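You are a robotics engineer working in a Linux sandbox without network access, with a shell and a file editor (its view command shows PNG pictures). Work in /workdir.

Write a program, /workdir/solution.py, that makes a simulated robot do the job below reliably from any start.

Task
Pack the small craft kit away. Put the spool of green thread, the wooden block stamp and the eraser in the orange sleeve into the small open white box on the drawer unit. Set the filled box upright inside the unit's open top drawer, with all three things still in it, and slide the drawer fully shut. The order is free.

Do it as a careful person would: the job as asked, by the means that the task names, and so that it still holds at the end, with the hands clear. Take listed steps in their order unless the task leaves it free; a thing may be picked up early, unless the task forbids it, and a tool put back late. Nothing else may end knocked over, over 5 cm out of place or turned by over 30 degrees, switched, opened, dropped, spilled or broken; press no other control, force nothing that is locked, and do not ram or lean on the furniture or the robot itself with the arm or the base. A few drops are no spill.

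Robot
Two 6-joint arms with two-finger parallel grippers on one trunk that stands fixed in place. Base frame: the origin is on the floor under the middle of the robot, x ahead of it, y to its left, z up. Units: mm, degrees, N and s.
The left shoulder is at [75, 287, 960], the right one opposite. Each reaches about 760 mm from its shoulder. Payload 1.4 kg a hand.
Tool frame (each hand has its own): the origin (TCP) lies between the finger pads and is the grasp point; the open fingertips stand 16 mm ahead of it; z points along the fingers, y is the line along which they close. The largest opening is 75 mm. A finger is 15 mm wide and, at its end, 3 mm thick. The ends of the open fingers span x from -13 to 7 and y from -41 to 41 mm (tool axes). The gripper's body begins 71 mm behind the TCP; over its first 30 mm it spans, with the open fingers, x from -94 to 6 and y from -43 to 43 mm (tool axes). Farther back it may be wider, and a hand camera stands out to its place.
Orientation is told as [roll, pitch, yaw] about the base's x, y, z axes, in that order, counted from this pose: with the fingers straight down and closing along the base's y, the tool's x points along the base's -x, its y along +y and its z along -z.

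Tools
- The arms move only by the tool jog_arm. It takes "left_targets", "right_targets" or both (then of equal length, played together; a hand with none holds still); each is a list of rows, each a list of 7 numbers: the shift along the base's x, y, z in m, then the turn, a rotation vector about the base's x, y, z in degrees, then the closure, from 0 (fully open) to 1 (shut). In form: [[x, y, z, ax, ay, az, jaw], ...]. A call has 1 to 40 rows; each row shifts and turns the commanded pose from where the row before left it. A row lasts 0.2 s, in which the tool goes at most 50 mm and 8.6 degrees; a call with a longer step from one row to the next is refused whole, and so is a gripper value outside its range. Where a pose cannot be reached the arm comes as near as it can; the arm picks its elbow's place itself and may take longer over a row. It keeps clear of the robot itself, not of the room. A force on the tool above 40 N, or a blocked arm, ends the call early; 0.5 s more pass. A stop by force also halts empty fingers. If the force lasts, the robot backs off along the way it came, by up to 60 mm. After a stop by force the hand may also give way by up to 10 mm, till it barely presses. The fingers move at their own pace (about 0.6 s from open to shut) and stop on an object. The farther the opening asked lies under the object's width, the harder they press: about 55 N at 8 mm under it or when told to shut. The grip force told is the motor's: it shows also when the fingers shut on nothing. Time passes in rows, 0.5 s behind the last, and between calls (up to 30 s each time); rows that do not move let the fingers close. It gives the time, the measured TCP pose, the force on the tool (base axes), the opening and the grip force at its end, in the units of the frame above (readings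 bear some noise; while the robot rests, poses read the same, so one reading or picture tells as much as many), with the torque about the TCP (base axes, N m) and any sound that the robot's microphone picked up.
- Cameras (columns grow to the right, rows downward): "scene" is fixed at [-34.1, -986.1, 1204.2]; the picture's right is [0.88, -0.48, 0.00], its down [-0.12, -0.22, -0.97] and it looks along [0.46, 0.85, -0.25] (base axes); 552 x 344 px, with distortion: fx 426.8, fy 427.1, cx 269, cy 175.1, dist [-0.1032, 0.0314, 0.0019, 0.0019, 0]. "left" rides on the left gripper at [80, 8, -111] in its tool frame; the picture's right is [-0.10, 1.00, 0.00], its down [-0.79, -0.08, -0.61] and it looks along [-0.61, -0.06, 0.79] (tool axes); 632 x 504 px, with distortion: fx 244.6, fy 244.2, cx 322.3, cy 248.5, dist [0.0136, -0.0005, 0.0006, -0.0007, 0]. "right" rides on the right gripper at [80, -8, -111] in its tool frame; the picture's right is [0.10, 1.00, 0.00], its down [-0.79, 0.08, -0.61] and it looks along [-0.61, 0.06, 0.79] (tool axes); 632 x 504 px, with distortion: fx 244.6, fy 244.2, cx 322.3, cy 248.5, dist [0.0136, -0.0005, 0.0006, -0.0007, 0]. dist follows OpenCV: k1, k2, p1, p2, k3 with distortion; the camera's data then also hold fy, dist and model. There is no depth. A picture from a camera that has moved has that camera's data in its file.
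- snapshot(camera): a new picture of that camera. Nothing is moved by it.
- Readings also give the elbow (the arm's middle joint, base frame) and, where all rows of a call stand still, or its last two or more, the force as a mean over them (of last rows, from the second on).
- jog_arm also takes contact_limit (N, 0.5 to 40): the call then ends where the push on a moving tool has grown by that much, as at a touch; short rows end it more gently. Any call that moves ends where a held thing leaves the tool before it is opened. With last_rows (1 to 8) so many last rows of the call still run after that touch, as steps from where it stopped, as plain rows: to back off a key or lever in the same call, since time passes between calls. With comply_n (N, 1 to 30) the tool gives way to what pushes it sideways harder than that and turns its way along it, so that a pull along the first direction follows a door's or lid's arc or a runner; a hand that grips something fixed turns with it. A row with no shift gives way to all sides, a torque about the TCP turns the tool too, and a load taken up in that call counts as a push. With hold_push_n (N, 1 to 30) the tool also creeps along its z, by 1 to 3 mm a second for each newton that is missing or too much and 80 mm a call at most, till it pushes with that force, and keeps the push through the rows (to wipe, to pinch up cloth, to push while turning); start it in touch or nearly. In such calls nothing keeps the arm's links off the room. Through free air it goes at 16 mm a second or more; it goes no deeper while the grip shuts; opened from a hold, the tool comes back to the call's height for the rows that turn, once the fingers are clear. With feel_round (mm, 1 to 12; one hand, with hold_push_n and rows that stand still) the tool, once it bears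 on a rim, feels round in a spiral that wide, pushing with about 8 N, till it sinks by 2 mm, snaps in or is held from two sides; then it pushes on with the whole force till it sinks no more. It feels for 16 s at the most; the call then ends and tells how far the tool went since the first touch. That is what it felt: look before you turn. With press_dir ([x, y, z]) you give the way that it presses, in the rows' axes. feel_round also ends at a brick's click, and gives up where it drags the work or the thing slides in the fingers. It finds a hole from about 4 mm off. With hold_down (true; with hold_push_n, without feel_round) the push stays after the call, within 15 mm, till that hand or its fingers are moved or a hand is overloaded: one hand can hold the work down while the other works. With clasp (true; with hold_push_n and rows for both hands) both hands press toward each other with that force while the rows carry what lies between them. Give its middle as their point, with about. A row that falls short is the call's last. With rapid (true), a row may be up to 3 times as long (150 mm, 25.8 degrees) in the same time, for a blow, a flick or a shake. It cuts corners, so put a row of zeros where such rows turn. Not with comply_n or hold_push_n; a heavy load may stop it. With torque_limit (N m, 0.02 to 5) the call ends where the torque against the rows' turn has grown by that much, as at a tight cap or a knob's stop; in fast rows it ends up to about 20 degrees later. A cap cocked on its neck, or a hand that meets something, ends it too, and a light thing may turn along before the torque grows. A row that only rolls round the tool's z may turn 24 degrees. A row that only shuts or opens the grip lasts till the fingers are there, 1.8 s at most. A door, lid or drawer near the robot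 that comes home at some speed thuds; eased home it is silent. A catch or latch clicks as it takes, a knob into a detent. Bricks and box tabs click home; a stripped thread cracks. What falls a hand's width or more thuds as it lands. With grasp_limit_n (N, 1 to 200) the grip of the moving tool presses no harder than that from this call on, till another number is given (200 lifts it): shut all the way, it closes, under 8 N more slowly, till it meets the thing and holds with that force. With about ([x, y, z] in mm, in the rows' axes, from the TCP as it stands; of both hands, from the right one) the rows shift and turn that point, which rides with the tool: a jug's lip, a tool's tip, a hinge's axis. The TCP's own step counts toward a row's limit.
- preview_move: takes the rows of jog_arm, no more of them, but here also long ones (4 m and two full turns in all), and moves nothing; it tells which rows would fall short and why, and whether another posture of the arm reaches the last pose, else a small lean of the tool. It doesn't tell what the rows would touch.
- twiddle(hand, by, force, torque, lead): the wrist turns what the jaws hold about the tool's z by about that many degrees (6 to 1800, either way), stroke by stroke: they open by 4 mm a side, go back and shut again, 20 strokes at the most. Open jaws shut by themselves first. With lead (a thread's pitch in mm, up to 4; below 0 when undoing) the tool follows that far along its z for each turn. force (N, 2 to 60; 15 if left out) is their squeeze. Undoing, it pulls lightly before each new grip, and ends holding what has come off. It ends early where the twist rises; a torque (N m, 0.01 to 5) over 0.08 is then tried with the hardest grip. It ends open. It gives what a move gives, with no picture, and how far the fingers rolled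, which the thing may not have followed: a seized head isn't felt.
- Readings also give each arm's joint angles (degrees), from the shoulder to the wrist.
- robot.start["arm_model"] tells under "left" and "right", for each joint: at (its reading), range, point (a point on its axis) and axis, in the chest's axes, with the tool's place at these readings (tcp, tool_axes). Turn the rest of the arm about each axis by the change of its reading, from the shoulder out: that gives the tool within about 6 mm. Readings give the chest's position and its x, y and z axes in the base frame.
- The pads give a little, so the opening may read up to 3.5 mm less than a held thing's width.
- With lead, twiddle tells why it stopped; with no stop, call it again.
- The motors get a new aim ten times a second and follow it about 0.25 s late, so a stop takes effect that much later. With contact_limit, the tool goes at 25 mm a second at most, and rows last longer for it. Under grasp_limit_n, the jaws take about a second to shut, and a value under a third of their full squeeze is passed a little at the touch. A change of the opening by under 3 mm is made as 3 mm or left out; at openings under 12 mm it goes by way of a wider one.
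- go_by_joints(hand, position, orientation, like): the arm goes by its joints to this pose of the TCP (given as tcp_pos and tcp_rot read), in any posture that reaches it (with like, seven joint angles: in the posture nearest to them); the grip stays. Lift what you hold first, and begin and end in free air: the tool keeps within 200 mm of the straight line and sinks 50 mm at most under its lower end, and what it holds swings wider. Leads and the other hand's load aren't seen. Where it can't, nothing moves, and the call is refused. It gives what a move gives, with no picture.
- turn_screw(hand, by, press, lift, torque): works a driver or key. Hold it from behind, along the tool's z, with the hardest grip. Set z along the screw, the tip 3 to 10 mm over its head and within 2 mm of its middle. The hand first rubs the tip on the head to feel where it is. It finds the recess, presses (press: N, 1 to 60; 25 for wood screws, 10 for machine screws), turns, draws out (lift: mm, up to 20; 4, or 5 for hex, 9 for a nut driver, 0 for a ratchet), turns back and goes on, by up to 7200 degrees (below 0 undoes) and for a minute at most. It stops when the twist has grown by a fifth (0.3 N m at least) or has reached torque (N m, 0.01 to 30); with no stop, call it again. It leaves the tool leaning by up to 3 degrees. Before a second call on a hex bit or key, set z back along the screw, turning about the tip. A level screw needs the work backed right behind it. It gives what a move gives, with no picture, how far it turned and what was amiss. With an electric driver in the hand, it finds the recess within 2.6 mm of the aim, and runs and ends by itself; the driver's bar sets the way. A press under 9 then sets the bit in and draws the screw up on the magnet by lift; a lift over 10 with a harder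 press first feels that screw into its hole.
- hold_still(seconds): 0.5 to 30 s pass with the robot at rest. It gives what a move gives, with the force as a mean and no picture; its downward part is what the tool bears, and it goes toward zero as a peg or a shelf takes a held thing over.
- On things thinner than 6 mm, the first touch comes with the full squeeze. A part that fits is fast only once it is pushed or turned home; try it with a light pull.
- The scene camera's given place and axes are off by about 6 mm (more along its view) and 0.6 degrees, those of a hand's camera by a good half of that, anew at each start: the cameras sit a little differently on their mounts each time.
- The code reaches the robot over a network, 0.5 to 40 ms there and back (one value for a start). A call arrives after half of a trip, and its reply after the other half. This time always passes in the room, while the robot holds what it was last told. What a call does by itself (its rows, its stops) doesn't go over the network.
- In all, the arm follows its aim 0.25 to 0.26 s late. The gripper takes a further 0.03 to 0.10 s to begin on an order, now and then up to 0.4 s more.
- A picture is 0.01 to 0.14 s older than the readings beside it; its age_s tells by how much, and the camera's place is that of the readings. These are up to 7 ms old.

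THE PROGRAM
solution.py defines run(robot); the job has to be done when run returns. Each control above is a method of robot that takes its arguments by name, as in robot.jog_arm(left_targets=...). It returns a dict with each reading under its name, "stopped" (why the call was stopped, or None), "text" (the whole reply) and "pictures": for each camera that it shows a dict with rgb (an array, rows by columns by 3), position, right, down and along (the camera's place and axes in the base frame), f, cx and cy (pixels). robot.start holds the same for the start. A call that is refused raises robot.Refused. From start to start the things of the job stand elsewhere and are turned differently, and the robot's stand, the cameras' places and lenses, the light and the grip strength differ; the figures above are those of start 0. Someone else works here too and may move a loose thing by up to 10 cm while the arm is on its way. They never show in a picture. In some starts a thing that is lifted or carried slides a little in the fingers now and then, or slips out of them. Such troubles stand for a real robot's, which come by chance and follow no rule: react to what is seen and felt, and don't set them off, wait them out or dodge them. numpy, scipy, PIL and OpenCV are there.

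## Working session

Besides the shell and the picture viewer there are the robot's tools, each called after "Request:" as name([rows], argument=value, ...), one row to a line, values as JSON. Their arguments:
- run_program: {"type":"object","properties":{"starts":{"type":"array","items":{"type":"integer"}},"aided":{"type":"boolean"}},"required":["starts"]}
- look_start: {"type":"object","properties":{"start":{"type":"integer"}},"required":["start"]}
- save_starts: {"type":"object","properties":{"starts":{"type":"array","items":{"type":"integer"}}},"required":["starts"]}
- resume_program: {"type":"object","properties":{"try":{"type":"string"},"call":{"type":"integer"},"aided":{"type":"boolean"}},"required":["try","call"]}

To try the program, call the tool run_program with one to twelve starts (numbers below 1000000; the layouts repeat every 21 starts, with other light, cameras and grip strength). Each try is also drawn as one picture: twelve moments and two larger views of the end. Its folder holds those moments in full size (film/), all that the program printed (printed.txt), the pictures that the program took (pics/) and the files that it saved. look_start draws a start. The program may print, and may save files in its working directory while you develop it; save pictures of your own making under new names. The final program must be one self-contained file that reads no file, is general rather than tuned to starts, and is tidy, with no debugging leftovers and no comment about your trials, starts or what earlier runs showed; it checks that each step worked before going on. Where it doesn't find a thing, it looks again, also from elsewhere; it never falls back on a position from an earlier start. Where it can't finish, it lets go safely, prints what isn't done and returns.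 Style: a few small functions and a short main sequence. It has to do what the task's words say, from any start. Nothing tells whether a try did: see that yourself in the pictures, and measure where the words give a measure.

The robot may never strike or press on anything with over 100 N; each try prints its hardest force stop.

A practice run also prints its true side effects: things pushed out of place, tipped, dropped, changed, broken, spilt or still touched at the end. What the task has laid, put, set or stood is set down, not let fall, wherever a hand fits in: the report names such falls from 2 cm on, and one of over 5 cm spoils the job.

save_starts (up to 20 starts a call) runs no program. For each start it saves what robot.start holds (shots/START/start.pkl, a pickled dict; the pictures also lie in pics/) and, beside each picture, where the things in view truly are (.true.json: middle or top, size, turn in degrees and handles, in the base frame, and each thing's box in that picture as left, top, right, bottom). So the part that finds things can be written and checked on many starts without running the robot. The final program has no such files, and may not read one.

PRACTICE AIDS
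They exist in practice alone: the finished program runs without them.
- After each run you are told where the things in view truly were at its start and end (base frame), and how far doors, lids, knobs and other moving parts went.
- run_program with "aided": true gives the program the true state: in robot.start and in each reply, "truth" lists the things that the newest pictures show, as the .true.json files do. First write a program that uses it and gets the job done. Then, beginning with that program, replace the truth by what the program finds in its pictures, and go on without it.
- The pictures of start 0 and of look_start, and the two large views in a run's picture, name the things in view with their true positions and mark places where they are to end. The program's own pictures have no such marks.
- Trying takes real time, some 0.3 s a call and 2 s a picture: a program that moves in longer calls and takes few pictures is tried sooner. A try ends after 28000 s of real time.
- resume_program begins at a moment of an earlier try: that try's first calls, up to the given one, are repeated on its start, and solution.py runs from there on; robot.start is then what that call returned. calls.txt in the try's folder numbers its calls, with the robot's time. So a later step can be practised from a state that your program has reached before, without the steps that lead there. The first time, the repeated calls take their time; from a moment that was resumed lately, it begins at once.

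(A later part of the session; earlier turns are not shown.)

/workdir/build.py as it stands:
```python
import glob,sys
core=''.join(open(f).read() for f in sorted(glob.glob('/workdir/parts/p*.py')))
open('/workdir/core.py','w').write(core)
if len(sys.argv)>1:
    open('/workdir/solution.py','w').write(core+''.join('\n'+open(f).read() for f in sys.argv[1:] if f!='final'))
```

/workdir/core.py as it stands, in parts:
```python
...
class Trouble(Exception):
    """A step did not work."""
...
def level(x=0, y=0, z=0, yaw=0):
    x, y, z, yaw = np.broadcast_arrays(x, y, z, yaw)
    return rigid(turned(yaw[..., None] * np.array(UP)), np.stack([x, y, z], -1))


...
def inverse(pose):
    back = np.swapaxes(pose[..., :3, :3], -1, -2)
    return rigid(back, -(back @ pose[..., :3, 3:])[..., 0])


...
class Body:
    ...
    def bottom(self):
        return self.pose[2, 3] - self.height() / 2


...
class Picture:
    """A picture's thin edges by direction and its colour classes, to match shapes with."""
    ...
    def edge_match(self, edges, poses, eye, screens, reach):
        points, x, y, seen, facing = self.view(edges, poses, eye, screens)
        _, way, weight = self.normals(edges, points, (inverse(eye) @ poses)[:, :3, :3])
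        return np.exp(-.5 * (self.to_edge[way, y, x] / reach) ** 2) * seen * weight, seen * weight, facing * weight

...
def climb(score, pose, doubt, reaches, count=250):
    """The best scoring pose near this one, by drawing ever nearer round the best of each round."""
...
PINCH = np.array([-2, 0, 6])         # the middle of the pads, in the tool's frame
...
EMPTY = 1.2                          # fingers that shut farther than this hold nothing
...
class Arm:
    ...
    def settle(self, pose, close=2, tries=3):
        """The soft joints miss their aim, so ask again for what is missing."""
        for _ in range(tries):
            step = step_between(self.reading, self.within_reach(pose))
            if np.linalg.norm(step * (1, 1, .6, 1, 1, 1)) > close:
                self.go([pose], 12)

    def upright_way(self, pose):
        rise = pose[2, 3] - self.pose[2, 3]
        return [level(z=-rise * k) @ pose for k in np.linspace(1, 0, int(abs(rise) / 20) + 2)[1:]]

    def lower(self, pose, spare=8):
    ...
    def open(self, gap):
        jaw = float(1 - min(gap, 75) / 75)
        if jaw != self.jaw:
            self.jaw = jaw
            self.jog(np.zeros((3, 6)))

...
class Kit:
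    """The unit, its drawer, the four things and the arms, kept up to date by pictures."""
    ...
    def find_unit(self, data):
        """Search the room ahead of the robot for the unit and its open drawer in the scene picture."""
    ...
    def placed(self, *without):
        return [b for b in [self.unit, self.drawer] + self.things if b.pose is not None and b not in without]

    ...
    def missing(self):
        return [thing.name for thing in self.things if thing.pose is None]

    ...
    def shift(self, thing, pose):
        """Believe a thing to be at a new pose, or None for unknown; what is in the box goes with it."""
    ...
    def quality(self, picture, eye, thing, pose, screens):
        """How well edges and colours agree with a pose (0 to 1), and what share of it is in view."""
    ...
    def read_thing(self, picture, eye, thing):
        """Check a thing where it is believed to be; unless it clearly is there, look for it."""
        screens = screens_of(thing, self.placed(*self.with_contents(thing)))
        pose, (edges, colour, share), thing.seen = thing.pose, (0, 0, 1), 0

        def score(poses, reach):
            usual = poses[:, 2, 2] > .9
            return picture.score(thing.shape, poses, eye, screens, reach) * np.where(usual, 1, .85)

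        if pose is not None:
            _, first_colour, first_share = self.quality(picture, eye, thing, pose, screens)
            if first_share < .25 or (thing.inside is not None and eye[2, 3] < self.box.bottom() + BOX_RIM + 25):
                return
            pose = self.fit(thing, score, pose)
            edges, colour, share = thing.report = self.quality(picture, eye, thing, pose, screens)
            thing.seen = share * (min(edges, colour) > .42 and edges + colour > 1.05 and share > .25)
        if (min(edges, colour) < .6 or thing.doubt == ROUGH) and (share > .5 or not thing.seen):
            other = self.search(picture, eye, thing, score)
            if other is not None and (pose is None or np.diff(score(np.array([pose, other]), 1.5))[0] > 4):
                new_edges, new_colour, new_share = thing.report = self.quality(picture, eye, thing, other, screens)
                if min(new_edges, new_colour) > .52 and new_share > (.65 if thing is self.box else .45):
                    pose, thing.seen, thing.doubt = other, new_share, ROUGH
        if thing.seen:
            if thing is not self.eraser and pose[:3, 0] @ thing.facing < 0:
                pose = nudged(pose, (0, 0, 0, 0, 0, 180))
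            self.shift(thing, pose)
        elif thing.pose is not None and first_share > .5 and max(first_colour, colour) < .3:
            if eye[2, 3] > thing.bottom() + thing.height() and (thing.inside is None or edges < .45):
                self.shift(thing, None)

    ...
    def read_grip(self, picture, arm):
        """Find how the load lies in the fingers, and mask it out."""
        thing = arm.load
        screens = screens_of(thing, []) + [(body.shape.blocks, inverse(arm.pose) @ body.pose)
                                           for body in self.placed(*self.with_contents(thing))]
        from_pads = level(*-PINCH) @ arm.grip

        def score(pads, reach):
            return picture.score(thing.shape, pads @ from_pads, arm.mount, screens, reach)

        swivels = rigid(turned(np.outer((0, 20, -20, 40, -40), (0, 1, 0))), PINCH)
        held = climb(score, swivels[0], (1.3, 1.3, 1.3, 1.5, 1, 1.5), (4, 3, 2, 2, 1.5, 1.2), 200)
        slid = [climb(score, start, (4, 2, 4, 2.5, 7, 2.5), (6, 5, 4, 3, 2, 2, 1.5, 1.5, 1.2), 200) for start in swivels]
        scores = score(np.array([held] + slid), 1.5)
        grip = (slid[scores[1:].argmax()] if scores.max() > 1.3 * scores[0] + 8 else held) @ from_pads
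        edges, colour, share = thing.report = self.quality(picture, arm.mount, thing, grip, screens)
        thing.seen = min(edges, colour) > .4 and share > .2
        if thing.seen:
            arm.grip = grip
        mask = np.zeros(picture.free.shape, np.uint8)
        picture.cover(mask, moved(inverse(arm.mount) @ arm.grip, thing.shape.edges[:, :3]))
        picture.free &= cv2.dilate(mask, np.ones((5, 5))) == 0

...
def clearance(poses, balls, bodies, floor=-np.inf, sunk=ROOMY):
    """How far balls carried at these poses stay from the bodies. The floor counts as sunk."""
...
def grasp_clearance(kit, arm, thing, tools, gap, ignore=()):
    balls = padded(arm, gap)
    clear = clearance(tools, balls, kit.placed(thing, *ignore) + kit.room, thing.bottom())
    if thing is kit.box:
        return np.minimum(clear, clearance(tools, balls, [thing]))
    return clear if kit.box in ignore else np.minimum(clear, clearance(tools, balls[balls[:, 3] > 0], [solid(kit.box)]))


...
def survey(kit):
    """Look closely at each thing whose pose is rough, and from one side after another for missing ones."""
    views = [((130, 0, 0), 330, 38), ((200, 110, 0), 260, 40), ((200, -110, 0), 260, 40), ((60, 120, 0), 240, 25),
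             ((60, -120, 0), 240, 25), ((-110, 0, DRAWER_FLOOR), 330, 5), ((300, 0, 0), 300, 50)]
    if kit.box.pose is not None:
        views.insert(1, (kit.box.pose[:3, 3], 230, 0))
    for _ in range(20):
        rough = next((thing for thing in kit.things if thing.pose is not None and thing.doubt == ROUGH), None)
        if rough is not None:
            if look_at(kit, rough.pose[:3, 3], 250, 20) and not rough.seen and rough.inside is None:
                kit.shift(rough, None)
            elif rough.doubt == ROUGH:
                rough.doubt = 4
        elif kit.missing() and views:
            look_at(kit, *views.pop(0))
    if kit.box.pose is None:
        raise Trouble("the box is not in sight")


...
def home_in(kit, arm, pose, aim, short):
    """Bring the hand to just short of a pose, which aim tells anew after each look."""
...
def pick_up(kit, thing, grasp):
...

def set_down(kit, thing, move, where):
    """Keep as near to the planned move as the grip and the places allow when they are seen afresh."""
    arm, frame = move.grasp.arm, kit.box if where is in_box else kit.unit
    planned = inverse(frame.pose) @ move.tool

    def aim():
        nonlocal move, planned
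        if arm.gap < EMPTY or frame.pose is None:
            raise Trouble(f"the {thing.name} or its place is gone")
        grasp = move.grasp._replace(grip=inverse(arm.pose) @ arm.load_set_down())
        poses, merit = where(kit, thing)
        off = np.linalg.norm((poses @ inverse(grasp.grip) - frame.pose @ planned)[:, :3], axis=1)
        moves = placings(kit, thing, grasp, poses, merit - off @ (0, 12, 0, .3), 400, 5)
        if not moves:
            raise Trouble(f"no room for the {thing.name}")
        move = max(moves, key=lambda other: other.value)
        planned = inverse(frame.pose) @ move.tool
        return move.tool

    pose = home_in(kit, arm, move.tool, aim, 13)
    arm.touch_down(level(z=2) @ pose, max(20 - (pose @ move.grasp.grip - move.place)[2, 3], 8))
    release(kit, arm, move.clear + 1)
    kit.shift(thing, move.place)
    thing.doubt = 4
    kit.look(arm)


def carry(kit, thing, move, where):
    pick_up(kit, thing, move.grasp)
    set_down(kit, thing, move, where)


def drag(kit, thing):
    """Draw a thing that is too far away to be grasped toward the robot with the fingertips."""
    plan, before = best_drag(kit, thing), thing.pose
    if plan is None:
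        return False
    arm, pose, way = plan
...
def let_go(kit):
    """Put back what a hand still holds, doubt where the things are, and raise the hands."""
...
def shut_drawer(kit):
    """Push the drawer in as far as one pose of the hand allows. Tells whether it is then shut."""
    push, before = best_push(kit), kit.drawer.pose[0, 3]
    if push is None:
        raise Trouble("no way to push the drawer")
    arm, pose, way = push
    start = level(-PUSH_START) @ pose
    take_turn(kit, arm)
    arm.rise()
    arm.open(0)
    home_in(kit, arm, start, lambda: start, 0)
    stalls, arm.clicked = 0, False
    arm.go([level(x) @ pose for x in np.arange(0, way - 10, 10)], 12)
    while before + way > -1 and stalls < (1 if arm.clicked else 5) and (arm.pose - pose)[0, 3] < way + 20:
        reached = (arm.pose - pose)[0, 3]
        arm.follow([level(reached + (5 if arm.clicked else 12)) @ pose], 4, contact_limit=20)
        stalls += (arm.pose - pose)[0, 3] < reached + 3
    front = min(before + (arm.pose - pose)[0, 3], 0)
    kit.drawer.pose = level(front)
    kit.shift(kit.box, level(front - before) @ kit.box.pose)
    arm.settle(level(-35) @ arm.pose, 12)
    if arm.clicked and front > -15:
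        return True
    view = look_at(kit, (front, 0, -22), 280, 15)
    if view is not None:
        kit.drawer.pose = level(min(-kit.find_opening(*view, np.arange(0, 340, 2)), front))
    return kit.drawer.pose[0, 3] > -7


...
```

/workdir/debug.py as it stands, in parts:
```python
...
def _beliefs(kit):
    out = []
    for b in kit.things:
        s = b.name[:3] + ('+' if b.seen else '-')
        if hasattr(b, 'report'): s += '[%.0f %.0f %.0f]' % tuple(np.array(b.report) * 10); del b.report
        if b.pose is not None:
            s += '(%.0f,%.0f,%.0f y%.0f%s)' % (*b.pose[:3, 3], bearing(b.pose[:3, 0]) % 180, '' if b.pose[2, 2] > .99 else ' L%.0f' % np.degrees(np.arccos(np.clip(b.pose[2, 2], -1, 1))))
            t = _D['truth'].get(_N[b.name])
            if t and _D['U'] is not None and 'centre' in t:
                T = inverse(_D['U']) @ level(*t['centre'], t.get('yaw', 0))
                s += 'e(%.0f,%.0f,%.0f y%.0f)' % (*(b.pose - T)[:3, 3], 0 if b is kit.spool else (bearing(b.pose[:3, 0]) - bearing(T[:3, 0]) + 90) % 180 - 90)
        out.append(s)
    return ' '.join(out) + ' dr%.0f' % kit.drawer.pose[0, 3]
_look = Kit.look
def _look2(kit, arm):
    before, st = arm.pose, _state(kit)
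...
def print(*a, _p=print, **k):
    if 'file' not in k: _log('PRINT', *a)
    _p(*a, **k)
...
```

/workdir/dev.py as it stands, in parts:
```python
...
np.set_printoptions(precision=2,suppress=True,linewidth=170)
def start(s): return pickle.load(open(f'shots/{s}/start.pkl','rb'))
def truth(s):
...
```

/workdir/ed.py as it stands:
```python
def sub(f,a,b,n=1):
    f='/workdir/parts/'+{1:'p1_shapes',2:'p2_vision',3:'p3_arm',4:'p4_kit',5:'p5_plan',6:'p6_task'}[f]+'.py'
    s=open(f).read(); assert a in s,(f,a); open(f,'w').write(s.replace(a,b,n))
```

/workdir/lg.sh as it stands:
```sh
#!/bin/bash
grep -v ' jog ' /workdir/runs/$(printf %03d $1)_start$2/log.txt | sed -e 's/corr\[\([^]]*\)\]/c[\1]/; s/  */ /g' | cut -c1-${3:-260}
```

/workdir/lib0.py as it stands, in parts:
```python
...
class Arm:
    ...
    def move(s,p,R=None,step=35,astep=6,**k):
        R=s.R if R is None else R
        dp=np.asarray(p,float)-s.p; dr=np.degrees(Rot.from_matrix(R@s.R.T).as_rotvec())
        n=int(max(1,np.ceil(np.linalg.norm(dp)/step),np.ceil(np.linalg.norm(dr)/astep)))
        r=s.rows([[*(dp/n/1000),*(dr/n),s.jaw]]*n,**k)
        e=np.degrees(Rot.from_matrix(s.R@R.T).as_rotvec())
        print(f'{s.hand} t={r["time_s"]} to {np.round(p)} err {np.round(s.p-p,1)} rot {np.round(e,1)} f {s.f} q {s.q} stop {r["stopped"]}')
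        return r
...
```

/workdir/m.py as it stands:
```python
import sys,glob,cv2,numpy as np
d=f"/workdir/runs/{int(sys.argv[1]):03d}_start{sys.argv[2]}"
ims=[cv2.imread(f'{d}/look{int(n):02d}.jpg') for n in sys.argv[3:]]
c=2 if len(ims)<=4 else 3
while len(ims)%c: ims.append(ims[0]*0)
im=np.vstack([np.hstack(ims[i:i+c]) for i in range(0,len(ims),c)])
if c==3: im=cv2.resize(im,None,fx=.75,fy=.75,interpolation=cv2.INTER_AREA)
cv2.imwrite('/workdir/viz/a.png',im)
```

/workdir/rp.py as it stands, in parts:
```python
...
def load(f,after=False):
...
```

```bash
cd /workdir && python sm.py 25
```

```text
025_start189 
  1|box>rer l t60 w3 g-7 c11 L6:stae(6,-62,0 y-17) 
  6|spo>box r t55 w28 g-1 c9 
  13|sta>box l t30 w32 g-1 c2 <16|INJECT stamp (38,87,85 t29 h-45)> <16|Starting afresh: the held thing left the tool> 
  18|sta>box l t30 w32 g-7 c3 L21:box?,era?,spo? <21|Starting afresh: the stamp or its place is gone> L22:box?,era?,spo? 
  24|era>rer l t55 w22 g-1 c10 
  29|box>rer l t60 w3 g-3 c13 
  34|era>box r t35 w22 g-1 c4 
  43|box>wer r t30 w3 g-2 c18 L46:erae(-10,-6,2 y-7),spoe(-3,4,10 y0) L47:erae(-10,-4,1 y-6) !#307 heard: click <54|The kit is packed away.> [ 449| 543] 
025_start191 
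  2|spo>box l t55 w28 g-1 c9 
  7|sta>box l t25 w32 g0 c9 
  12|era>box l t25 w22 g0 c9 
  18|box>wer l t25 w3 g0 c14 <21|INJECT box (-76,-38,-33 t23 h-90)> <21|Starting afresh: the held thing left the tool> L22:box?,sta?,era?,spo? L23:box?,sta?,era?,spo? L24:box?,sta?,era?,spo? L25:box?,sta?,era?,spo? L26:box?,sta?,era?,spo? L27:spoe(1,12,-0 y0) L30:sta? L31:sta? L32:sta? L33:sta? L34:sta? L35:sta? L36:sta? L37:sta? 
  37|box>wer l t25 w3 g0 c10 !#204 heard: click <46|The kit is packed away.> [ 344| 436] 
025_start194 
  1|sta>box l t40 w32 g-1 c6 !#14 stopped in row 5 (left hand): the held thing left the tool;  <3|Starting afresh: the left arm stopped: stopped in row 5 (left hand): the held thing left the tool; the commanded pose is now the measured one> 
  7|spo>box l t25 w28 g0 c7 <10|INJECT spool (185,7,105 t25 h-20)> <10|Starting afresh: the held thing left the tool> 
  12|spo>box l t40 w28 g-7 c10 
  17|sta>box l t35 w32 g-1 c8 
  22|era>box l t30 w22 g0 c10 
  28|box>wer l t35 w3 g-0 c27 !#189 heard: click <36|The kit is packed away.> [ 274| 359] 
025_start197 L1:corr[12.9, 2.1, 6.6] 
  1|sta>box r t40 w32 g-0 c6 <4|INJECT stamp (138,-5,93 t38 h17)> <4|Starting afresh: the held thing left the tool> L5:stae(1,8,12 y-89) L6:stae(12,12,-0 y90) 
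  6|spo>box r t55 w28 g-1 c7 L9:stae(11,13,-0 y-90) L11:stae(13,12,-0 y-90) 
  11|era>box r t45 w22 g-2 c10 
  19|box>wer r t45 w3 g-1 c20 L29:corr[13.9, 1.5, 2.8] !#173 heard: click <31|The kit is packed away.> [ 266| 331] 
```

```bash
cd /workdir && sed -n '8,20p' runs/025_start194/log.txt | cut -c1-330 | sed 's/  */ /g'; echo ...; grep -n 'INJECT' -A42 runs/025_start194/log.txt | cut -c1-300 | sed 's/  */ /g'; python m.py 25 194 2 3 4 12 14 16
```

```text
[ 21| 30] lower to (82,-145,41 t40 h-68) left [-2.3 -0.1 -2.6 0.4 0.6 -0.2]
[ 22| 31] #9 jog l n2 d[ -1.9 -5.2 -27.6] r1 -> [626.8 309.2 793.6] F[-6.2 -0.6 2.7] gap 60.0 
[ 22| 31] lower to (82,-145,16 t40 h-68) left [ 1.1 -0.1 -0.1 -0.1 -0.1 0.1]
[ 23| 34] LOOK 3 l (82,-145,17 t40 h-68) corr[ 0.8 -0.3 0.8 0.3 0.1 -0.1] box-(223,-8,22 y164)e(4,1,0 y-1) sta+[6 8 7](90,-161,14 y112)e(1,-1,0 y-0) era-(198,116,6 y175)e(2,0,0 y-1) spo+[6 10 9](42,-66,22 y168)e(0,-1,0 y0) dr-240
[ 25| 36] #12 jog l n3 d[0. 0. 0.] r0 -> [627.1 308.2 793.8] F[-1.2 -0.4 2. ] gap 31.2 
[ 27| 38] #13 jog l n5 d[ 3.1 1. 97.1] r1 -> [623.6 308.4 865.2] F[ 0.2 0.1 -2.6] gap 31.2 
[ 29| 41] #14 jog l n14 d[ 9.9 203.1 -13.5] r53 -> [630.3 378.6 883.4] F[-0.2 -0.6 -0.1] gap 0.0 stopped in row 5 (left hand): the held thing left the tool; the commanded pose is now the measured one
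[ 29| 41] PRINT Starting afresh: the left arm stopped: stopped in row 5 (left hand): the held thing left the tool; the commanded pose is now the measured one
[ 31| 43] #16 jog l n3 d[0. 0. 0.] r0 -> [630.3 378.3 883.3] F[-0.2 -0.4 -0.1] gap 16.1 
[ 33| 44] #17 jog l n3 d[0. 0. 0.] r0 -> [630.3 378.7 883.3] F[ 0.1 -1. -0.2] gap 74.9 
[ 35| 46] #18 jog l n8 d[-50.2 106.5 40.3] r27 -> [582.3 483.7 929. ] F[-7.1 -2.3 -1.3] gap 74.9 
[ 36| 50] LOOK 4 l (174,14,152 t35 h-26) corr[-0.4 2.9 0.1 -0.3 1.1 -0.8] box+[9 8 8](220,-7,22 y164)e(1,3,0 y-1) sta+[7 10 10](117,-134,14 y122)e(1,-0,0 y-1) era+[7 6 5](199,119,6 y171)e(3,3,0 y-5) spo-(42,-66,22 y168)e(0,-1,0 y0) dr-240
[ 40| 53] #21 jog l n8 d[ 26.5 -150.3 -6.7] r15 -> [606.3 335.6 923.9] F[4.3 0.6 2. ] gap 74.9 
...
39:[ 74| 94] PRINT INJECT spool (185,7,105 t25 h-20)
40-[ 77| 97] #43 jog l n4 d[0. 0. 0.] r0 -> [594.9 487.9 881.3] F[ 0.1 -0.1 1.2] gap 39.6 
41-[ 79| 97] #44 jog l n3 d[0. 0. 0.] r0 -> [594.8 487.5 881.2] F[-5.8 -1.6 -1.3] gap 0.0 
42-[ 79| 97] PRINT Starting afresh: the held thing left the tool
43-[ 81| 99] #46 jog l n3 d[0. 0. 0.] r0 -> [594.7 487.8 881.2] F[-4.7 -1.9 -0.5] gap 16.1 
44-[ 83| 100] #47 jog l n3 d[0. 0. 0.] r0 -> [595. 487.5 881.3] F[-5.8 -1.5 0.3] gap 74.9 
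45-[ 84| 101] #48 jog l n4 d[-12.4 -2.8 57.9] r12 -> [582.5 483.4 927.8] F[11.7 2.9 1.4] gap 74.9 
46-[ 85| 105] LOOK 11 l (174,14,150 t35 h-23) corr[-0.1 1.5 0.8 0.4 -0.1 0.3] box+[9 8 8](220,-6,22 y164)e(1,2,0 y-1) sta+[7 10 10](117,-133,14 y122)e(1,0,0 y-1) era+[7 8 6](198,119,6 y173)e(2,3,0 y-3) spo+[8 9 10](236,-4,17 y80 L90)e(4,1,-1 y0) dr-240
47-[ 90| 109] #51 jog l n6 d[-81.8 75.2 -22.5] r16 -> [503.9 560.4 922.3] F[1.9 1.1 1.6] gap 74.9 
48-[ 91| 112] LOOK 12 l (172,125,144 t26 h-14) corr[ 0.2 0.5 -1.2 -0.4 -0. -0.4] box+[9 8 9](219,-7,22 y165)e(0,1,0 y-0) sta+[7 10 6](117,-134,14 y123)e(0,-0,0 y-0) era+[8 9 10](199,118,6 y175)e(3,2,0 y-1) spo+[8 9 10](236,-5,17 y81 L90)e(4,0,-1 y0) dr-240
49-[ 91| 112] CARRY spool in_box left from (224,-3,24 t40 h-9) w28 gap44 g-7 to (235,-21,24 t40 h-30) v-6 c10
50-[ 94| 115] #54 jog l n3 d[0. 0. 0.] r0 -> [503.1 560.8 920.5] F[-0.7 -1.6 1.4] gap 43.9 
51-[ 97| 117] #55 jog l n8 d[129.2 -55.5 -62.8] r16 -> [626.8 502.3 854.3] F[2.6 0.5 0.3] gap 43.9 
52-[ 97| 118] #56 jog l n1 d[ 0.8 5. -0.3] r1 -> [627.6 505.4 853.1] F[-12.5 -3.6 -0.9] gap 43.9 
53-[ 98| 120] LOOK 13 l (219,-5,75 t39 h-9) corr[-2.5 -3.3 0.4 0.6 0.2 0.2] box+[8 7 8](222,-8,22 y164)e(4,1,0 y-1) sta-(117,-134,14 y123)e(0,-0,0 y-0) era+[7 9 7](199,118,6 y175)e(3,2,0 y-1) spo+[8 9 10](237,-4,17 y81 L90)e(5,1,-1 y0) dr-240
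54-[ 100| 121] #59 jog l n1 d[5. 7.5 3.3] r2 -> [634.1 514.7 857.7] F[-7.2 -2.4 0.3] gap 43.9 
55-[ 101| 122] #60 jog l n1 d[-4.2 -6.8 7.5] r1 -> [631.1 510.9 855.7] F[ 7.6 1.1 -1.3] gap 43.9 
56-[ 102| 123] #61 jog l n2 d[ -2.3 4.3 -41.5] r1 -> [631.2 513.7 831.3] F[-0.8 -0.8 1.7] gap 43.9 
57-[ 102| 123] #62 jog l n1 d[-2.3 -4.4 -5.2] r1 -> [627.9 511.2 822.2] F[3. 0.9 1.1] gap 43.9 
58-[ 102| 123] lower to (226,-2,49 t40 h-9) left [ 2.4 -1.3 5. -0.7 -0.4 -0.3]
59-[ 103| 124] #63 jog l n1 d[ 9.7 5.2 23.6] r3 -> [630.6 512.2 825. ] F[-4.3 -1.3 -1.7] gap 43.9 
60-[ 104| 125] #64 jog l n2 d[ -5. -4. -40.1] r2 -> [633.9 512.7 809.9] F[1.1 0.8 1.7] gap 43.9 
61-[ 105| 126] #65 jog l n1 d[-4.1 1. -7.9] r1 -> [628.2 512.9 799.9] F[-2.7 -1.4 0.7] gap 43.9 
62-[ 105| 126] lower to (226,-2,24 t40 h-9) left [ 1. -2.3 2.3 -0.1 -0.3 -0.1]
63-[ 106| 128] LOOK 14 l (224,-1,21 t40 h-10) corr[-0.1 -1.2 -1. 0.1 -0.3 -0.2] box+[9 8 5](221,-8,22 y164)e(2,1,0 y-1) sta-(117,-134,14 y123)e(0,-0,0 y-0) era+[7 9 6](199,117,6 y177)e(3,1,0 y1) spo-(236,-4,17 y80 L90)e(4,1,-1 y0) dr-240
64-[ 108| 130] #68 jog l n1 d[ 3.4 -2.1 17.1] r1 -> [627.8 509.9 799.6] F[ 4.3 1.1 -1.5] gap 43.9 
65-[ 108| 131] #69 jog l n1 d[2.7 4.7 4.7] r1 -> [629.6 511.7 800.8] F[ 0. -1. -0.7] gap 43.9 
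66-[ 110| 132] #70 jog l n3 d[0. 0. 0.] r0 -> [629.6 511.6 800.9] F[6.4 2.1 0.5] gap 24.5 
67-[ 111| 134] #71 jog l n4 d[-1.7 -0.6 79.9] r0 -> [629. 511.8 875.5] F[ 8.2 3.1 -1. ] gap 24.5 
68-[ 113| 135] #72 jog l n6 d[ 18.9 -6.7 -22.1] r21 -> [646.8 503.9 871.3] F[-14.7 -5.8 -1.4] gap 24.5 
69-[ 114| 139] LOOK 15 l (232,-19,94 t40 h-30) corr[ 0.3 0.7 1.1 -0.2 -0.6 0.4] box+[8 7 6](221,-8,22 y165)e(2,1,0 y-0) sta+[8 10 4](116,-135,14 y124)e(-0,-1,0 y1) era-(199,117,6 y177)e(3,1,0 y1) spo+[8 9 6](242,-25,90 y60 L90)e(3,-0,-0 y0) dr-240
70-[ 116| 141] #75 jog l n1 d[ 4.3 2.5 -2.3] r0 -> [652.9 506.9 870. ] F[-10.2 -4.3 -1.7] gap 24.5 
71-[ 118| 142] #76 jog l n4 d[ -0.5 -1.7 -35.2] r1 -> [653.6 506.7 838.9] F[-4.3 -0.9 1.7] gap 24.5 
72-[ 118| 142] lower to (237,-21,59 t40 h-30) left [-1.2 1.4 -2.1 -0.1 0.4 0.2]
73-[ 119| 143] #77 jog l n2 d[ -2.8 1.4 -27. ] r1 -> [652.1 508.7 811.4] F[7.8 2.4 0.7] gap 24.5 
74-[ 119| 143] lower to (237,-21,34 t40 h-30) left [-1.5 -1.1 0.4 0.3 0.1 -0.1]
75-[ 120| 146] LOOK 16 l (238,-20,32 t40 h-30) corr[-0.9 0.1 -1.1 0.1 -0. 0.1] box+[8 7 6](221,-7,22 y165)e(2,1,0 y-0) sta-(116,-135,14 y124)e(-0,-1,0 y1) era-(199,117,6 y177)e(3,1,0 y1) spo+[9 9 6](247,-26,29 y60 L90)e(2,0,-0 y0) dr-240
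76-[ 122| 149] #80 jog l n1 d[ 1.2 -4.5 -9.6] r1 -> [653. 506.1 800.7] F[ 8.7 1.7 -0.7] gap 24.2 
77-[ 122| 149] lower to (237,-21,23 t40 h-31) left [0.1 1.5 0.6 0.2 0.1 0.3]
78-[ 124| 150] #81 jog l n3 d[0. 0. 0.] r0 -> [653. 505.4 800.2] F[-3.1 -1. 0.5] gap 43.2 
79-[ 125| 152] #82 jog l n4 d[ 2.5 1.3 82.5] r1 -> [650.7 505.7 862.8] F[-3.7 -1. -2.6] gap 43.2 
80-[ 126| 154] LOOK 17 l (235,-20,84 t40 h-31) corr[ 0.5 0.5 -0. -0.1 -0.1 0.1] box+[8 7 6](220,-8,22 y165)e(1,1,0 y-0) sta+[7 9 3](115,-135,14 y124)e(-1,-1,0 y1) era-(199,117,6 y177)e(3,1,0 y1) spo+[7 9 10](246,-29,17 y58 L90)e(2,-1,-1 y0) dr-240
81-[ 126| 155] CARRY stamp in_box left from (119,-141,16 t35 h-56) w32 gap60 g-1 to (198,-2,19 t35 h-15) v-4 c8
```

View /workdir/viz/a.png

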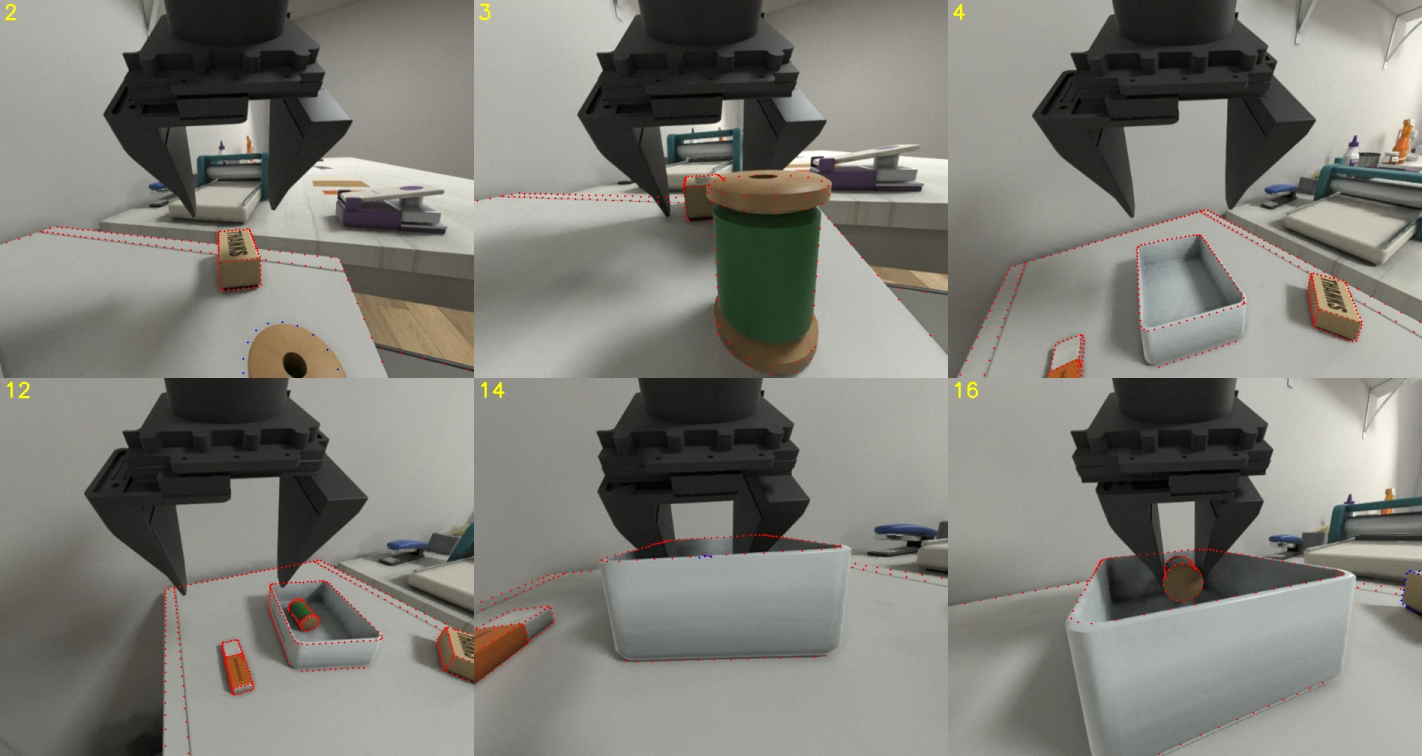

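```bash
cd /workdir && tail -1 runs/024_start181/calls.txt; echo; printf 'def run(robot):\n    robot.hold_still(seconds=.5)\n' > solution.py
```

```text
310 456.2 s jog_arm
```

Request:
resume_program(try="024_start181", call=309)

```text
start 181: the program ran to its end; ended at 451 s after 1 calls; force stops 0; side effects: keepsake box was dropped, not set down; storage box was let fall 6 cm into its place; picture: runs/026_start181/film.png
truly, at the start (base frame, mm): thread spool middle [752.0, -222.0, 801.0], turned -177.0 degrees; storage box middle [680.0, -113.0, 802.0], turned 172.0 degrees; wood block stamp middle [599.0, -235.0, 793.0], turned 8.0 degrees; eraser middle [672.0, 55.0, 786.0], turned -121.0 degrees; top craft drawer unit drawer inside top [491.0, -80.0, 649.0], turned -90.0 degrees; top craft drawer unit drawer middle [408.0, -80.0, 680.0], slid to 240.0 (shut 0.0, open 335.0); punch plunger middle [409.0, -430.0, 800.0], slid to -0.0 (shut 0.0, open 16.0); punch lever middle [441.0, -430.0, 808.0], turned to -9.0 degrees (shut -9.0, open 2.0); circle punch middle [441.0, -430.0, 784.0], turned -90.0 degrees; orange card strip middle [425.0, -640.0, 760.0], its own corners [[357.0, -669.0, 760.0], [497.0, -656.0, 760.0], [493.0, -612.0, 760.0], [353.0, -624.0, 760.0]], 100% lying open; press crank middle [599.0, -585.0, 863.0], turned to 0.0 degrees (shut 0.0, open 360.0); brown kraft card middle [435.0, -765.0, 760.0], its own corners [[358.0, -814.0, 760.0], [506.0, -821.0, 760.0], [512.0, -717.0, 760.0], [364.0, -709.0, 760.0]], 100% lying open
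truly, at the end (base frame, mm): storage box middle [638.0, -69.0, 671.0], turned -90.0 degrees; eraser middle [627.0, -85.0, 686.0], turned -62.0 degrees; top craft drawer unit drawer middle [648.0, -80.0, 680.0], slid to -0.0 (shut 0.0, open 335.0); second craft drawer unit drawer middle [648.0, -80.0, 557.0], slid to 0.0 (shut 0.0, open 335.0); punch lever middle [441.0, -430.0, 808.0], turned to -9.0 degrees (shut -9.0, open 2.0); circle punch middle [441.0, -430.0, 784.0], turned -90.0 degrees; punch plunger middle [409.0, -430.0, 800.0], slid to -0.0 (shut 0.0, open 16.0)
truly, parts that move: top craft drawer unit drawer slides from 0 (shut) to 335 (open) mm: 240 at the start, -0 to 240 on the way, -0 at the end; punch plunger slides from 0 (shut) to 16 (open) mm: -0 at the start, -0 to -0 on the way, -0 at the end; punch lever turns from -9 (shut) to 2 (open) degrees: -9 at the start, -9 to -9 on the way, -9 at the end; press crank turns from 0 (shut) to 360 (open) degrees: 0 at the start, 0 to 0 on the way, 0 at the end; press roller turns from 0 (shut) to 360 (open) degrees: 0 at the start, 0 to 0 on the way, 0 at the end; second craft drawer unit drawer slides from 0 (shut) to 335 (open) mm: 0 at the start, 0 to 0 on the way, 0 at the end; stapler arm turns from 0 (shut) to 9 (open) degrees: -0 at the start, -0 to -0 on the way, -0 at the end; third craft drawer unit drawer slides from 0 (shut) to 335 (open) mm: 0 at the start, 0 to 0 on the way, 0 at the end
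```

```bash
cd /workdir && ./lg.sh 25 189 330 | sed -n '34,56p'; python m.py 25 189 17 19 20 21 22 23
```

```text
[ 143| 179] LOOK 17 l (39,104,162 t31 h-23) c[ 1. -0.1 -0.1 -0.2 -0.2 0.3] box+[8 7 8](71,88,23 y150)e(-0,3,1 y-0) sta+[7 9 9](43,76,17 y131)e(0,0,-0 y1) era+[8 10 10](178,156,6 y136)e(1,1,0 y-1) spo+[7 9 10](95,92,25 y29)e(2,0,-0 y0) dr-240
[ 148| 186] LOOK 18 l (18,88,154 t26 h-25) c[-0.3 1.2 1.1 0.1 -0.2 0.1] box+[8 7 8](71,88,23 y150)e(-0,3,1 y-0) sta+[7 8 9](44,76,17 y130)e(1,0,-0 y0) era+[7 9 10](179,155,6 y136)e(2,0,0 y-1) spo+[8 9 10](95,92,25 y29)e(2,0,-0 y0) dr-240
[ 148| 186] CARRY stamp in_box left from (39,78,24 t30 h-22) w32 gap75 g-7 to (41,93,30 t30 h-45) v-16 c3
[ 152| 191] LOOK 19 l (38,80,77 t30 h-22) c[ 0.8 0.3 -1. -0.2 0.1 -0.3] box+[8 7 7](73,87,23 y150)e(2,2,1 y-0) sta+[8 9 7](44,76,17 y130)e(1,0,-0 y0) era+[8 9 10](179,156,6 y137)e(2,1,0 y-0) spo+[7 9 9](96,92,25 y29)e(3,0,-0 y0) dr-240
[ 154| 193] lower to (40,78,49 t30 h-22) left [-1. -0.6 -2.8 -0.1 0.2 -0.1]
[ 155| 194] lower to (40,78,24 t30 h-22) left [ 0.7 0.7 0.5 0.1 -0.2 0. ]
[ 156| 197] LOOK 20 l (41,79,23 t30 h-22) c[ 1.3 1.7 -0.6 -0. -0.2 -0.2] box+[8 7 6](73,87,23 y151)e(2,2,1 y1) sta+[8 7 3](47,76,17 y131)e(4,0,-0 y1) era-(179,156,6 y137)e(2,1,0 y-0) spo+[7 9 4](96,94,25 y29)e(3,2,-0 y0) dr-240
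[ 169| 218] LOOK 21 l (37,90,92 t30 h-45) c[-4. -2. -3. -0.3 0.3 -0. ] box-[5 4 7] sta-[4 2 6](38,86,84 y135)e(-1,2,-5 y-1) era-[5 2 10] spo-[5 10 7] dr-240
[ 169| 218] PRINT Starting afresh: the stamp or its place is gone
[ 177| 230] LOOK 22 l (47,82,94 t30 h-22) c[ 1.8 1.5 0.5 -0.1 0.1 -0. ] box-[5 4 9] sta-[4 1 6](50,79,86 y158)e(-0,0,-4 y0) era- spo-[4 10 7] dr-240
[ 181| 236] lower to (45,79,24 t30 h-21) left [-0.4 -0.5 -0.2 -0.3 0.1 -0.1]
[ 187| 246] LOOK 23 l (12,91,150 t30 h-25) c[-0.8 -1.7 1.2 0.4 -0. 0. ] box+[8 7 8](72,105,22 y159)e(-0,4,0 y-0) sta+[8 8 9](50,79,17 y159)e(1,2,-0 y-1) era+[8 9 9](178,157,6 y136)e(1,2,0 y-1) spo+[7 9 10](99,111,25 y38)e(-0,2,-0 y0) dr-240
[ 193| 253] LOOK 24 l (33,118,156 t30 h-22) c[-0.2 -1.7 0.6 0. 0.2 -0.1] box+[8 7 8](72,105,22 y159)e(-0,4,0 y-0) sta+[7 8 10](51,78,17 y159)e(2,1,-0 y-1) era+[8 10 10](178,156,6 y135)e(1,1,0 y-2) spo+[7 9 10](100,111,25 y39)e(1,2,-0 y0) dr-240
[ 193| 253] CARRY eraser nearer left from (174,160,14 t55 h-45) w22 gap38 g-1 to (35,-19,14 t55 h-30) v-10 c10
[ 200| 263] LOOK 25 l (173,156,76 t54 h-45) c[ 1.1 -5. -2.6 0.1 0.7 -0.7] box+[9 8 5](71,105,22 y159)e(-1,4,0 y0) sta-(50,79,17 y159)e(1,2,-0 y-1) era+[7 9 10](179,157,6 y137)e(2,2,0 y-0) spo+[6 5 5](99,110,25 y39)e(0,1,-0 y0) dr-240
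[ 205| 268] lower to (174,161,39 t55 h-43) left [ 1.1 -0.4 1.4 -0.1 -0.3 0. ]
[ 206| 270] lower to (174,161,14 t55 h-43) left [-1.4 1. -1. 0.1 0.5 0.1]
[ 207| 272] LOOK 26 l (176,159,14 t56 h-43) c[-0.2 -0.7 -0.6 -0.2 -0.1 -0. ] box-[5 4 4](71,105,22 y159)e(-1,4,0 y0) sta-(50,79,17 y159)e(1,2,-0 y-1) era+[7 6 8](179,157,6 y137)e(2,2,0 y-0) spo-(99,110,25 y39)e(0,1,-0 y0) dr-240
[ 216| 282] LOOK 27 l (38,-14,88 t56 h-30) c[ 3.3 3.2 -2.5 -0.6 -0.7 0. ] box+[7 6 5](72,102,22 y159)e(-0,1,0 y-0) sta-(50,76,17 y159)e(1,-1,-0 y-1) era+[8 7 5](42,-16,80 y150)e(2,-2,1 y0) spo+[7 9 4](101,108,25 y38)e(2,-1,-0 y0) dr-240
[ 219| 288] lower to (36,-20,52 t56 h-30) left [-0.8 0.5 -2.3 0.1 0. 0.3]
[ 220| 289] lower to (36,-20,27 t56 h-30) left [-0. 0.8 -0.5 0.1 0.3 -0.1]
[ 221| 293] LOOK 28 l (40,-21,28 t56 h-30) c[ 4.3 -0.5 0.3 0.2 0.2 0.2] box-[6 5 5](72,102,22 y159)e(-0,1,0 y-0) sta-(50,76,17 y159)e(1,-1,-0 y-1) era+[9 8 5](44,-23,20 y150)e(4,-5,1 y0) spo-(101,108,25 y38)e(2,-1,-0 y0) dr-240
[ 226| 300] lower to (36,-20,16 t56 h-30) left [-0.7 -2.3 1.2 -0.3 -0.2 -0.3]
```

View /workdir/viz/a.png

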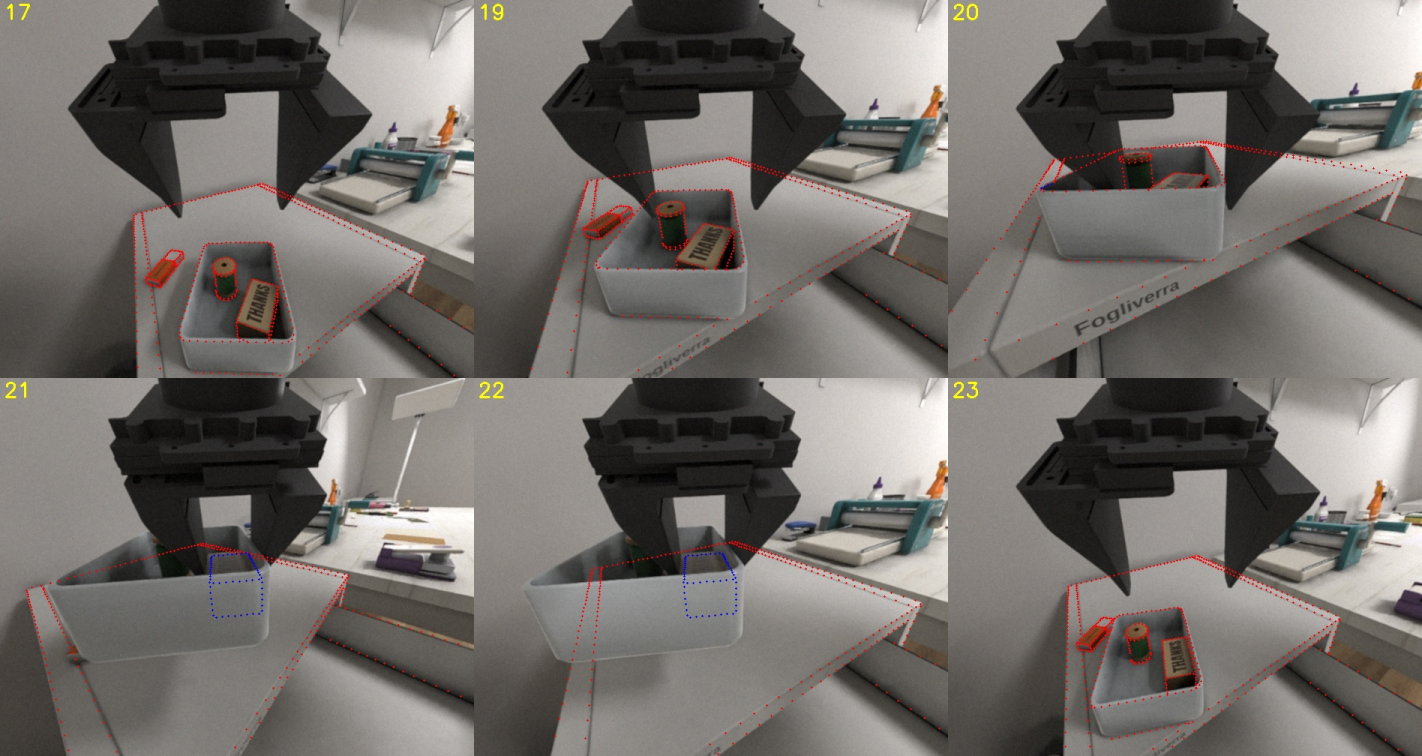

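```bash
cd /workdir && python - <<'EOF'
from ed import sub
sub(5, '''    clear = clearance(tools, balls, kit.placed(thing, *ignore) + kit.room, thing.bottom())
''', '''    between = np.linspace((*PINCH, 0) - np.array([0, gap / 2, 0, 0]), (*PINCH, 0) + np.array([0, gap / 2, 0, 0]), 11)
    clear = clearance(tools, np.r_[balls, between], kit.placed(thing, *ignore) + kit.room, thing.bottom())
''')
sub(5, '''    between = np.linspace((*PINCH, 0) - np.array([0, gap / 2, 0, 0]), (*PINCH, 0) + np.array([0, gap / 2, 0, 0]), 11)
''', '''    between = (*PINCH, 0) + np.outer(np.linspace(-gap, gap, 11) / 2, (0, 1, 0, 0))
''')
sub(6, '''def set_down(kit, thing, move, where):
    """Keep as near to the planned move as the grip and the places allow when they are seen afresh."""
    arm, frame = move.grasp.arm, kit.box if where is in_box else kit.unit
    planned = inverse(frame.pose) @ move.tool

    def aim():
        nonlocal move, planned
        if arm.gap < EMPTY or frame.pose is None:
            raise Trouble(f"the {thing.name} or its place is gone")
''', '''def carry(kit, thing, move, where):
    """Keep as near to the planned move as the grip and the places allow when they are seen afresh."""
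    arm, frame = move.grasp.arm, kit.box if where is in_box else kit.unit
    planned = inverse(frame.pose) @ move.tool

    def aim():
        nonlocal move, planned
        if arm.gap < EMPTY or kit.box.pose is None:
            raise Trouble(f"the {thing.name} is gone from the hand or the box from its place")
''')
sub(6, '''    pose = home_in(kit, arm, move.tool, aim, 13)
''', '''    pick_up(kit, thing, move.grasp)
    pose = home_in(kit, arm, move.tool, aim, 13)
''')
sub(6, '''def carry(kit, thing, move, where):
    pick_up(kit, thing, move.grasp)
    set_down(kit, thing, move, where)


''', '')
sub(6, '''    kit.shift(kit.box, level(front - before) @ kit.box.pose)
''', '''    if kit.box.pose is not None:
        kit.shift(kit.box, level(front - before) @ kit.box.pose)
''')
sub(6, '''    for _ in range(tries):
        try:
            if step(kit, *args):
                return
        except Trouble as trouble:
            print("Starting afresh:", trouble)
            let_go(kit)
    raise Trouble("too many attempts")
''', '''    troubled = False
    for _ in range(tries):
        try:
            if troubled:
                let_go(kit)
            troubled = False
            if step(kit, *args):
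                return
        except (Trouble, kit.robot.Refused) as trouble:
            print("Starting afresh:", trouble)
            troubled = True
    let_go(kit)
    raise Trouble("too many attempts")
''')
for a in ['edges, colour, share = thing.report = self.quality(picture, eye','new_edges, new_colour, new_share = thing.report = self.quality(','edges, colour, share = thing.report = self.quality(picture, arm']:
    sub(4, a, a.replace(' thing.report =',''))
s=open('debug.py').read()
s=s.replace("_look = Kit.look\n","_quality = Kit.quality\ndef _quality2(kit, picture, eye, thing, pose, screens):\n    thing.report = _quality(kit, picture, eye, thing, pose, screens); return thing.report\nKit.quality = _quality2\n_look = Kit.look\n")
open('debug.py','w').write(s)
EOF
python build.py; cat sim_plan.py | head -60; python -m pyflakes core.py 2>&1 | head; python - <<'EOF'
import sys; sys.path.insert(0,'/workdir')
import core, pickle, glob, numpy as np
from core import *
print(level(np.zeros(0)).shape)
class R: pass
for d in sorted(glob.glob('/workdir/shots/*'))[:23]:
    r=R(); r.start=pickle.load(open(d+'/start.pkl','rb'))
    kit=Kit(r); data=r.start['pictures']['scene']; kit.find_unit(data)
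    pic=Picture(data); pose=inverse(kit.arms[0].base)
    best=0
    def score(poses, reach):
        t=0
        for sh,at in (kit.unit.shape,poses),(kit.drawer.shape,poses@kit.drawer.pose):
            m,s,_=pic.edge_match(sh.edges,at,pic.told,[],reach); t=t+(m-.15*s).sum(1)
        return t
    p=climb(score,pose,(8,8,8,.4,.4,1),(3,2,1.5,1.2,1))
    off=climb(score,level(150,100,0,20)@pose,(12,12,8,.4,.4,3),(4,3,3,2,2,1.5,1.2,1))
    print(d[-3:], '%.0f %.0f'%(score(p[None],1)[0],score(off[None],1)[0]), kit.drawer.pose[0,3], kit.missing())
EOF
```

```text
from dv import *
import sys, core
class R: pass
def true_kit(s):
    r=R(); r.start=start(s); th=truth(s); U=true_unit(th); k=Kit(r); base=inverse(U)
    k.arms=[Arm(r,n,base) for n in('left','right')]
    k.room=[Body("robot", Shape(1, [(-200, -430, 0), (164, 430, 922)]), base),Body("desk and wall", Shape(1, [(-300, -900, -780), (600, -215, -15)],[(-300, -900, -780), (600, -275, 120)],[(-400, 400, -780), (600, 900, 900)]), np.eye(4))]
    k.drawer.pose=level(-240)
    for b in k.things:
        b.pose=true_pose(th,b.name,U); b.pose[2,3]=b.size[2]/2
    return k
def tl(T): return int(round(np.degrees(np.arccos(-T[2,2]))))
OUT=[]
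def do(k,b,m,where):
    tag=where.__name__[-6:]; g=m.grasp; pose=m.place; fl=pose[2,3]-b.height(pose)/2; drop=(m.tool@g.grip-pose)[2,3]
    loc=(inverse(k.box.pose)@pose)[:2,3] if where is in_box else pose[:2,3]
    OUT.append(f'{b.name[:3]}>{tag[-3:]}[{g.arm.name[0]}{tl(g.tool)} w{g.width:.0f} g{g.value:.0f} c{m.clear:.0f}'+(f' +{drop:.0f}' if drop>1 else '')+(' st' if where is in_box and fl>8 else '')+f' {loc[0]:.0f},{loc[1]:.0f}]')
    k.shift(b,pose)
def dr(k,b):
    p=best_drag(k,b)
    if p is None: return False
    OUT.append('DRAG-'+b.name[:3]); k.shift(b,level(*p[2])@b.pose); return True
core.carry=do; core.drag=dr; core.take_turn=core.look_at=core.survey=lambda *a:None
def simulate(k):
    OUT.clear(); f=[]
    try:
        for i in range(20):
            if core.pack(k,f): break
        else: OUT.append('LOOP')
    except Trouble as t: OUT.append('FAIL '+str(t))
    return ' '.join(OUT)
if __name__=='__main__':
  for s in [int(a) for a in sys.argv[1:]] or range(21):
    t=time.time(); print(s,simulate(true_kit(s)),f'{time.time()-t:.0f}s',flush=True)
python3.13: No module named pyflakes
(0, 4, 4)
s/0 190 -16 -240.0 []
s/1 170 -11 -240.0 []
/10 184 -14 -240.0 []
/11 210 -39 -240.0 []
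/12 216 -41 -240.0 []
/13 208 -38 -240.0 []
/14 160 -10 -240.0 ['eraser']
/15 165 -27 -240.0 []
/16 238 -35 -240.0 []
/17 160 -1 -240.0 []
/18 203 -30 -240.0 []
/19 195 -23 -240.0 []
s/2 240 -35 -240.0 []
/20 220 -29 -240.0 []
/21 221 -26 -240.0 ['eraser']
/22 180 -28 -238.0 ['eraser']
s/3 181 -47 -240.0 []
s/4 226 -23 -240.0 ['eraser']
/42 201 -34 -240.0 ['spool']
s/5 144 51 -240.0 ['box']
s/6 259 -37 -240.0 []
s/7 182 -8 -240.0 []
s/8 238 -18 -240.0 []
```

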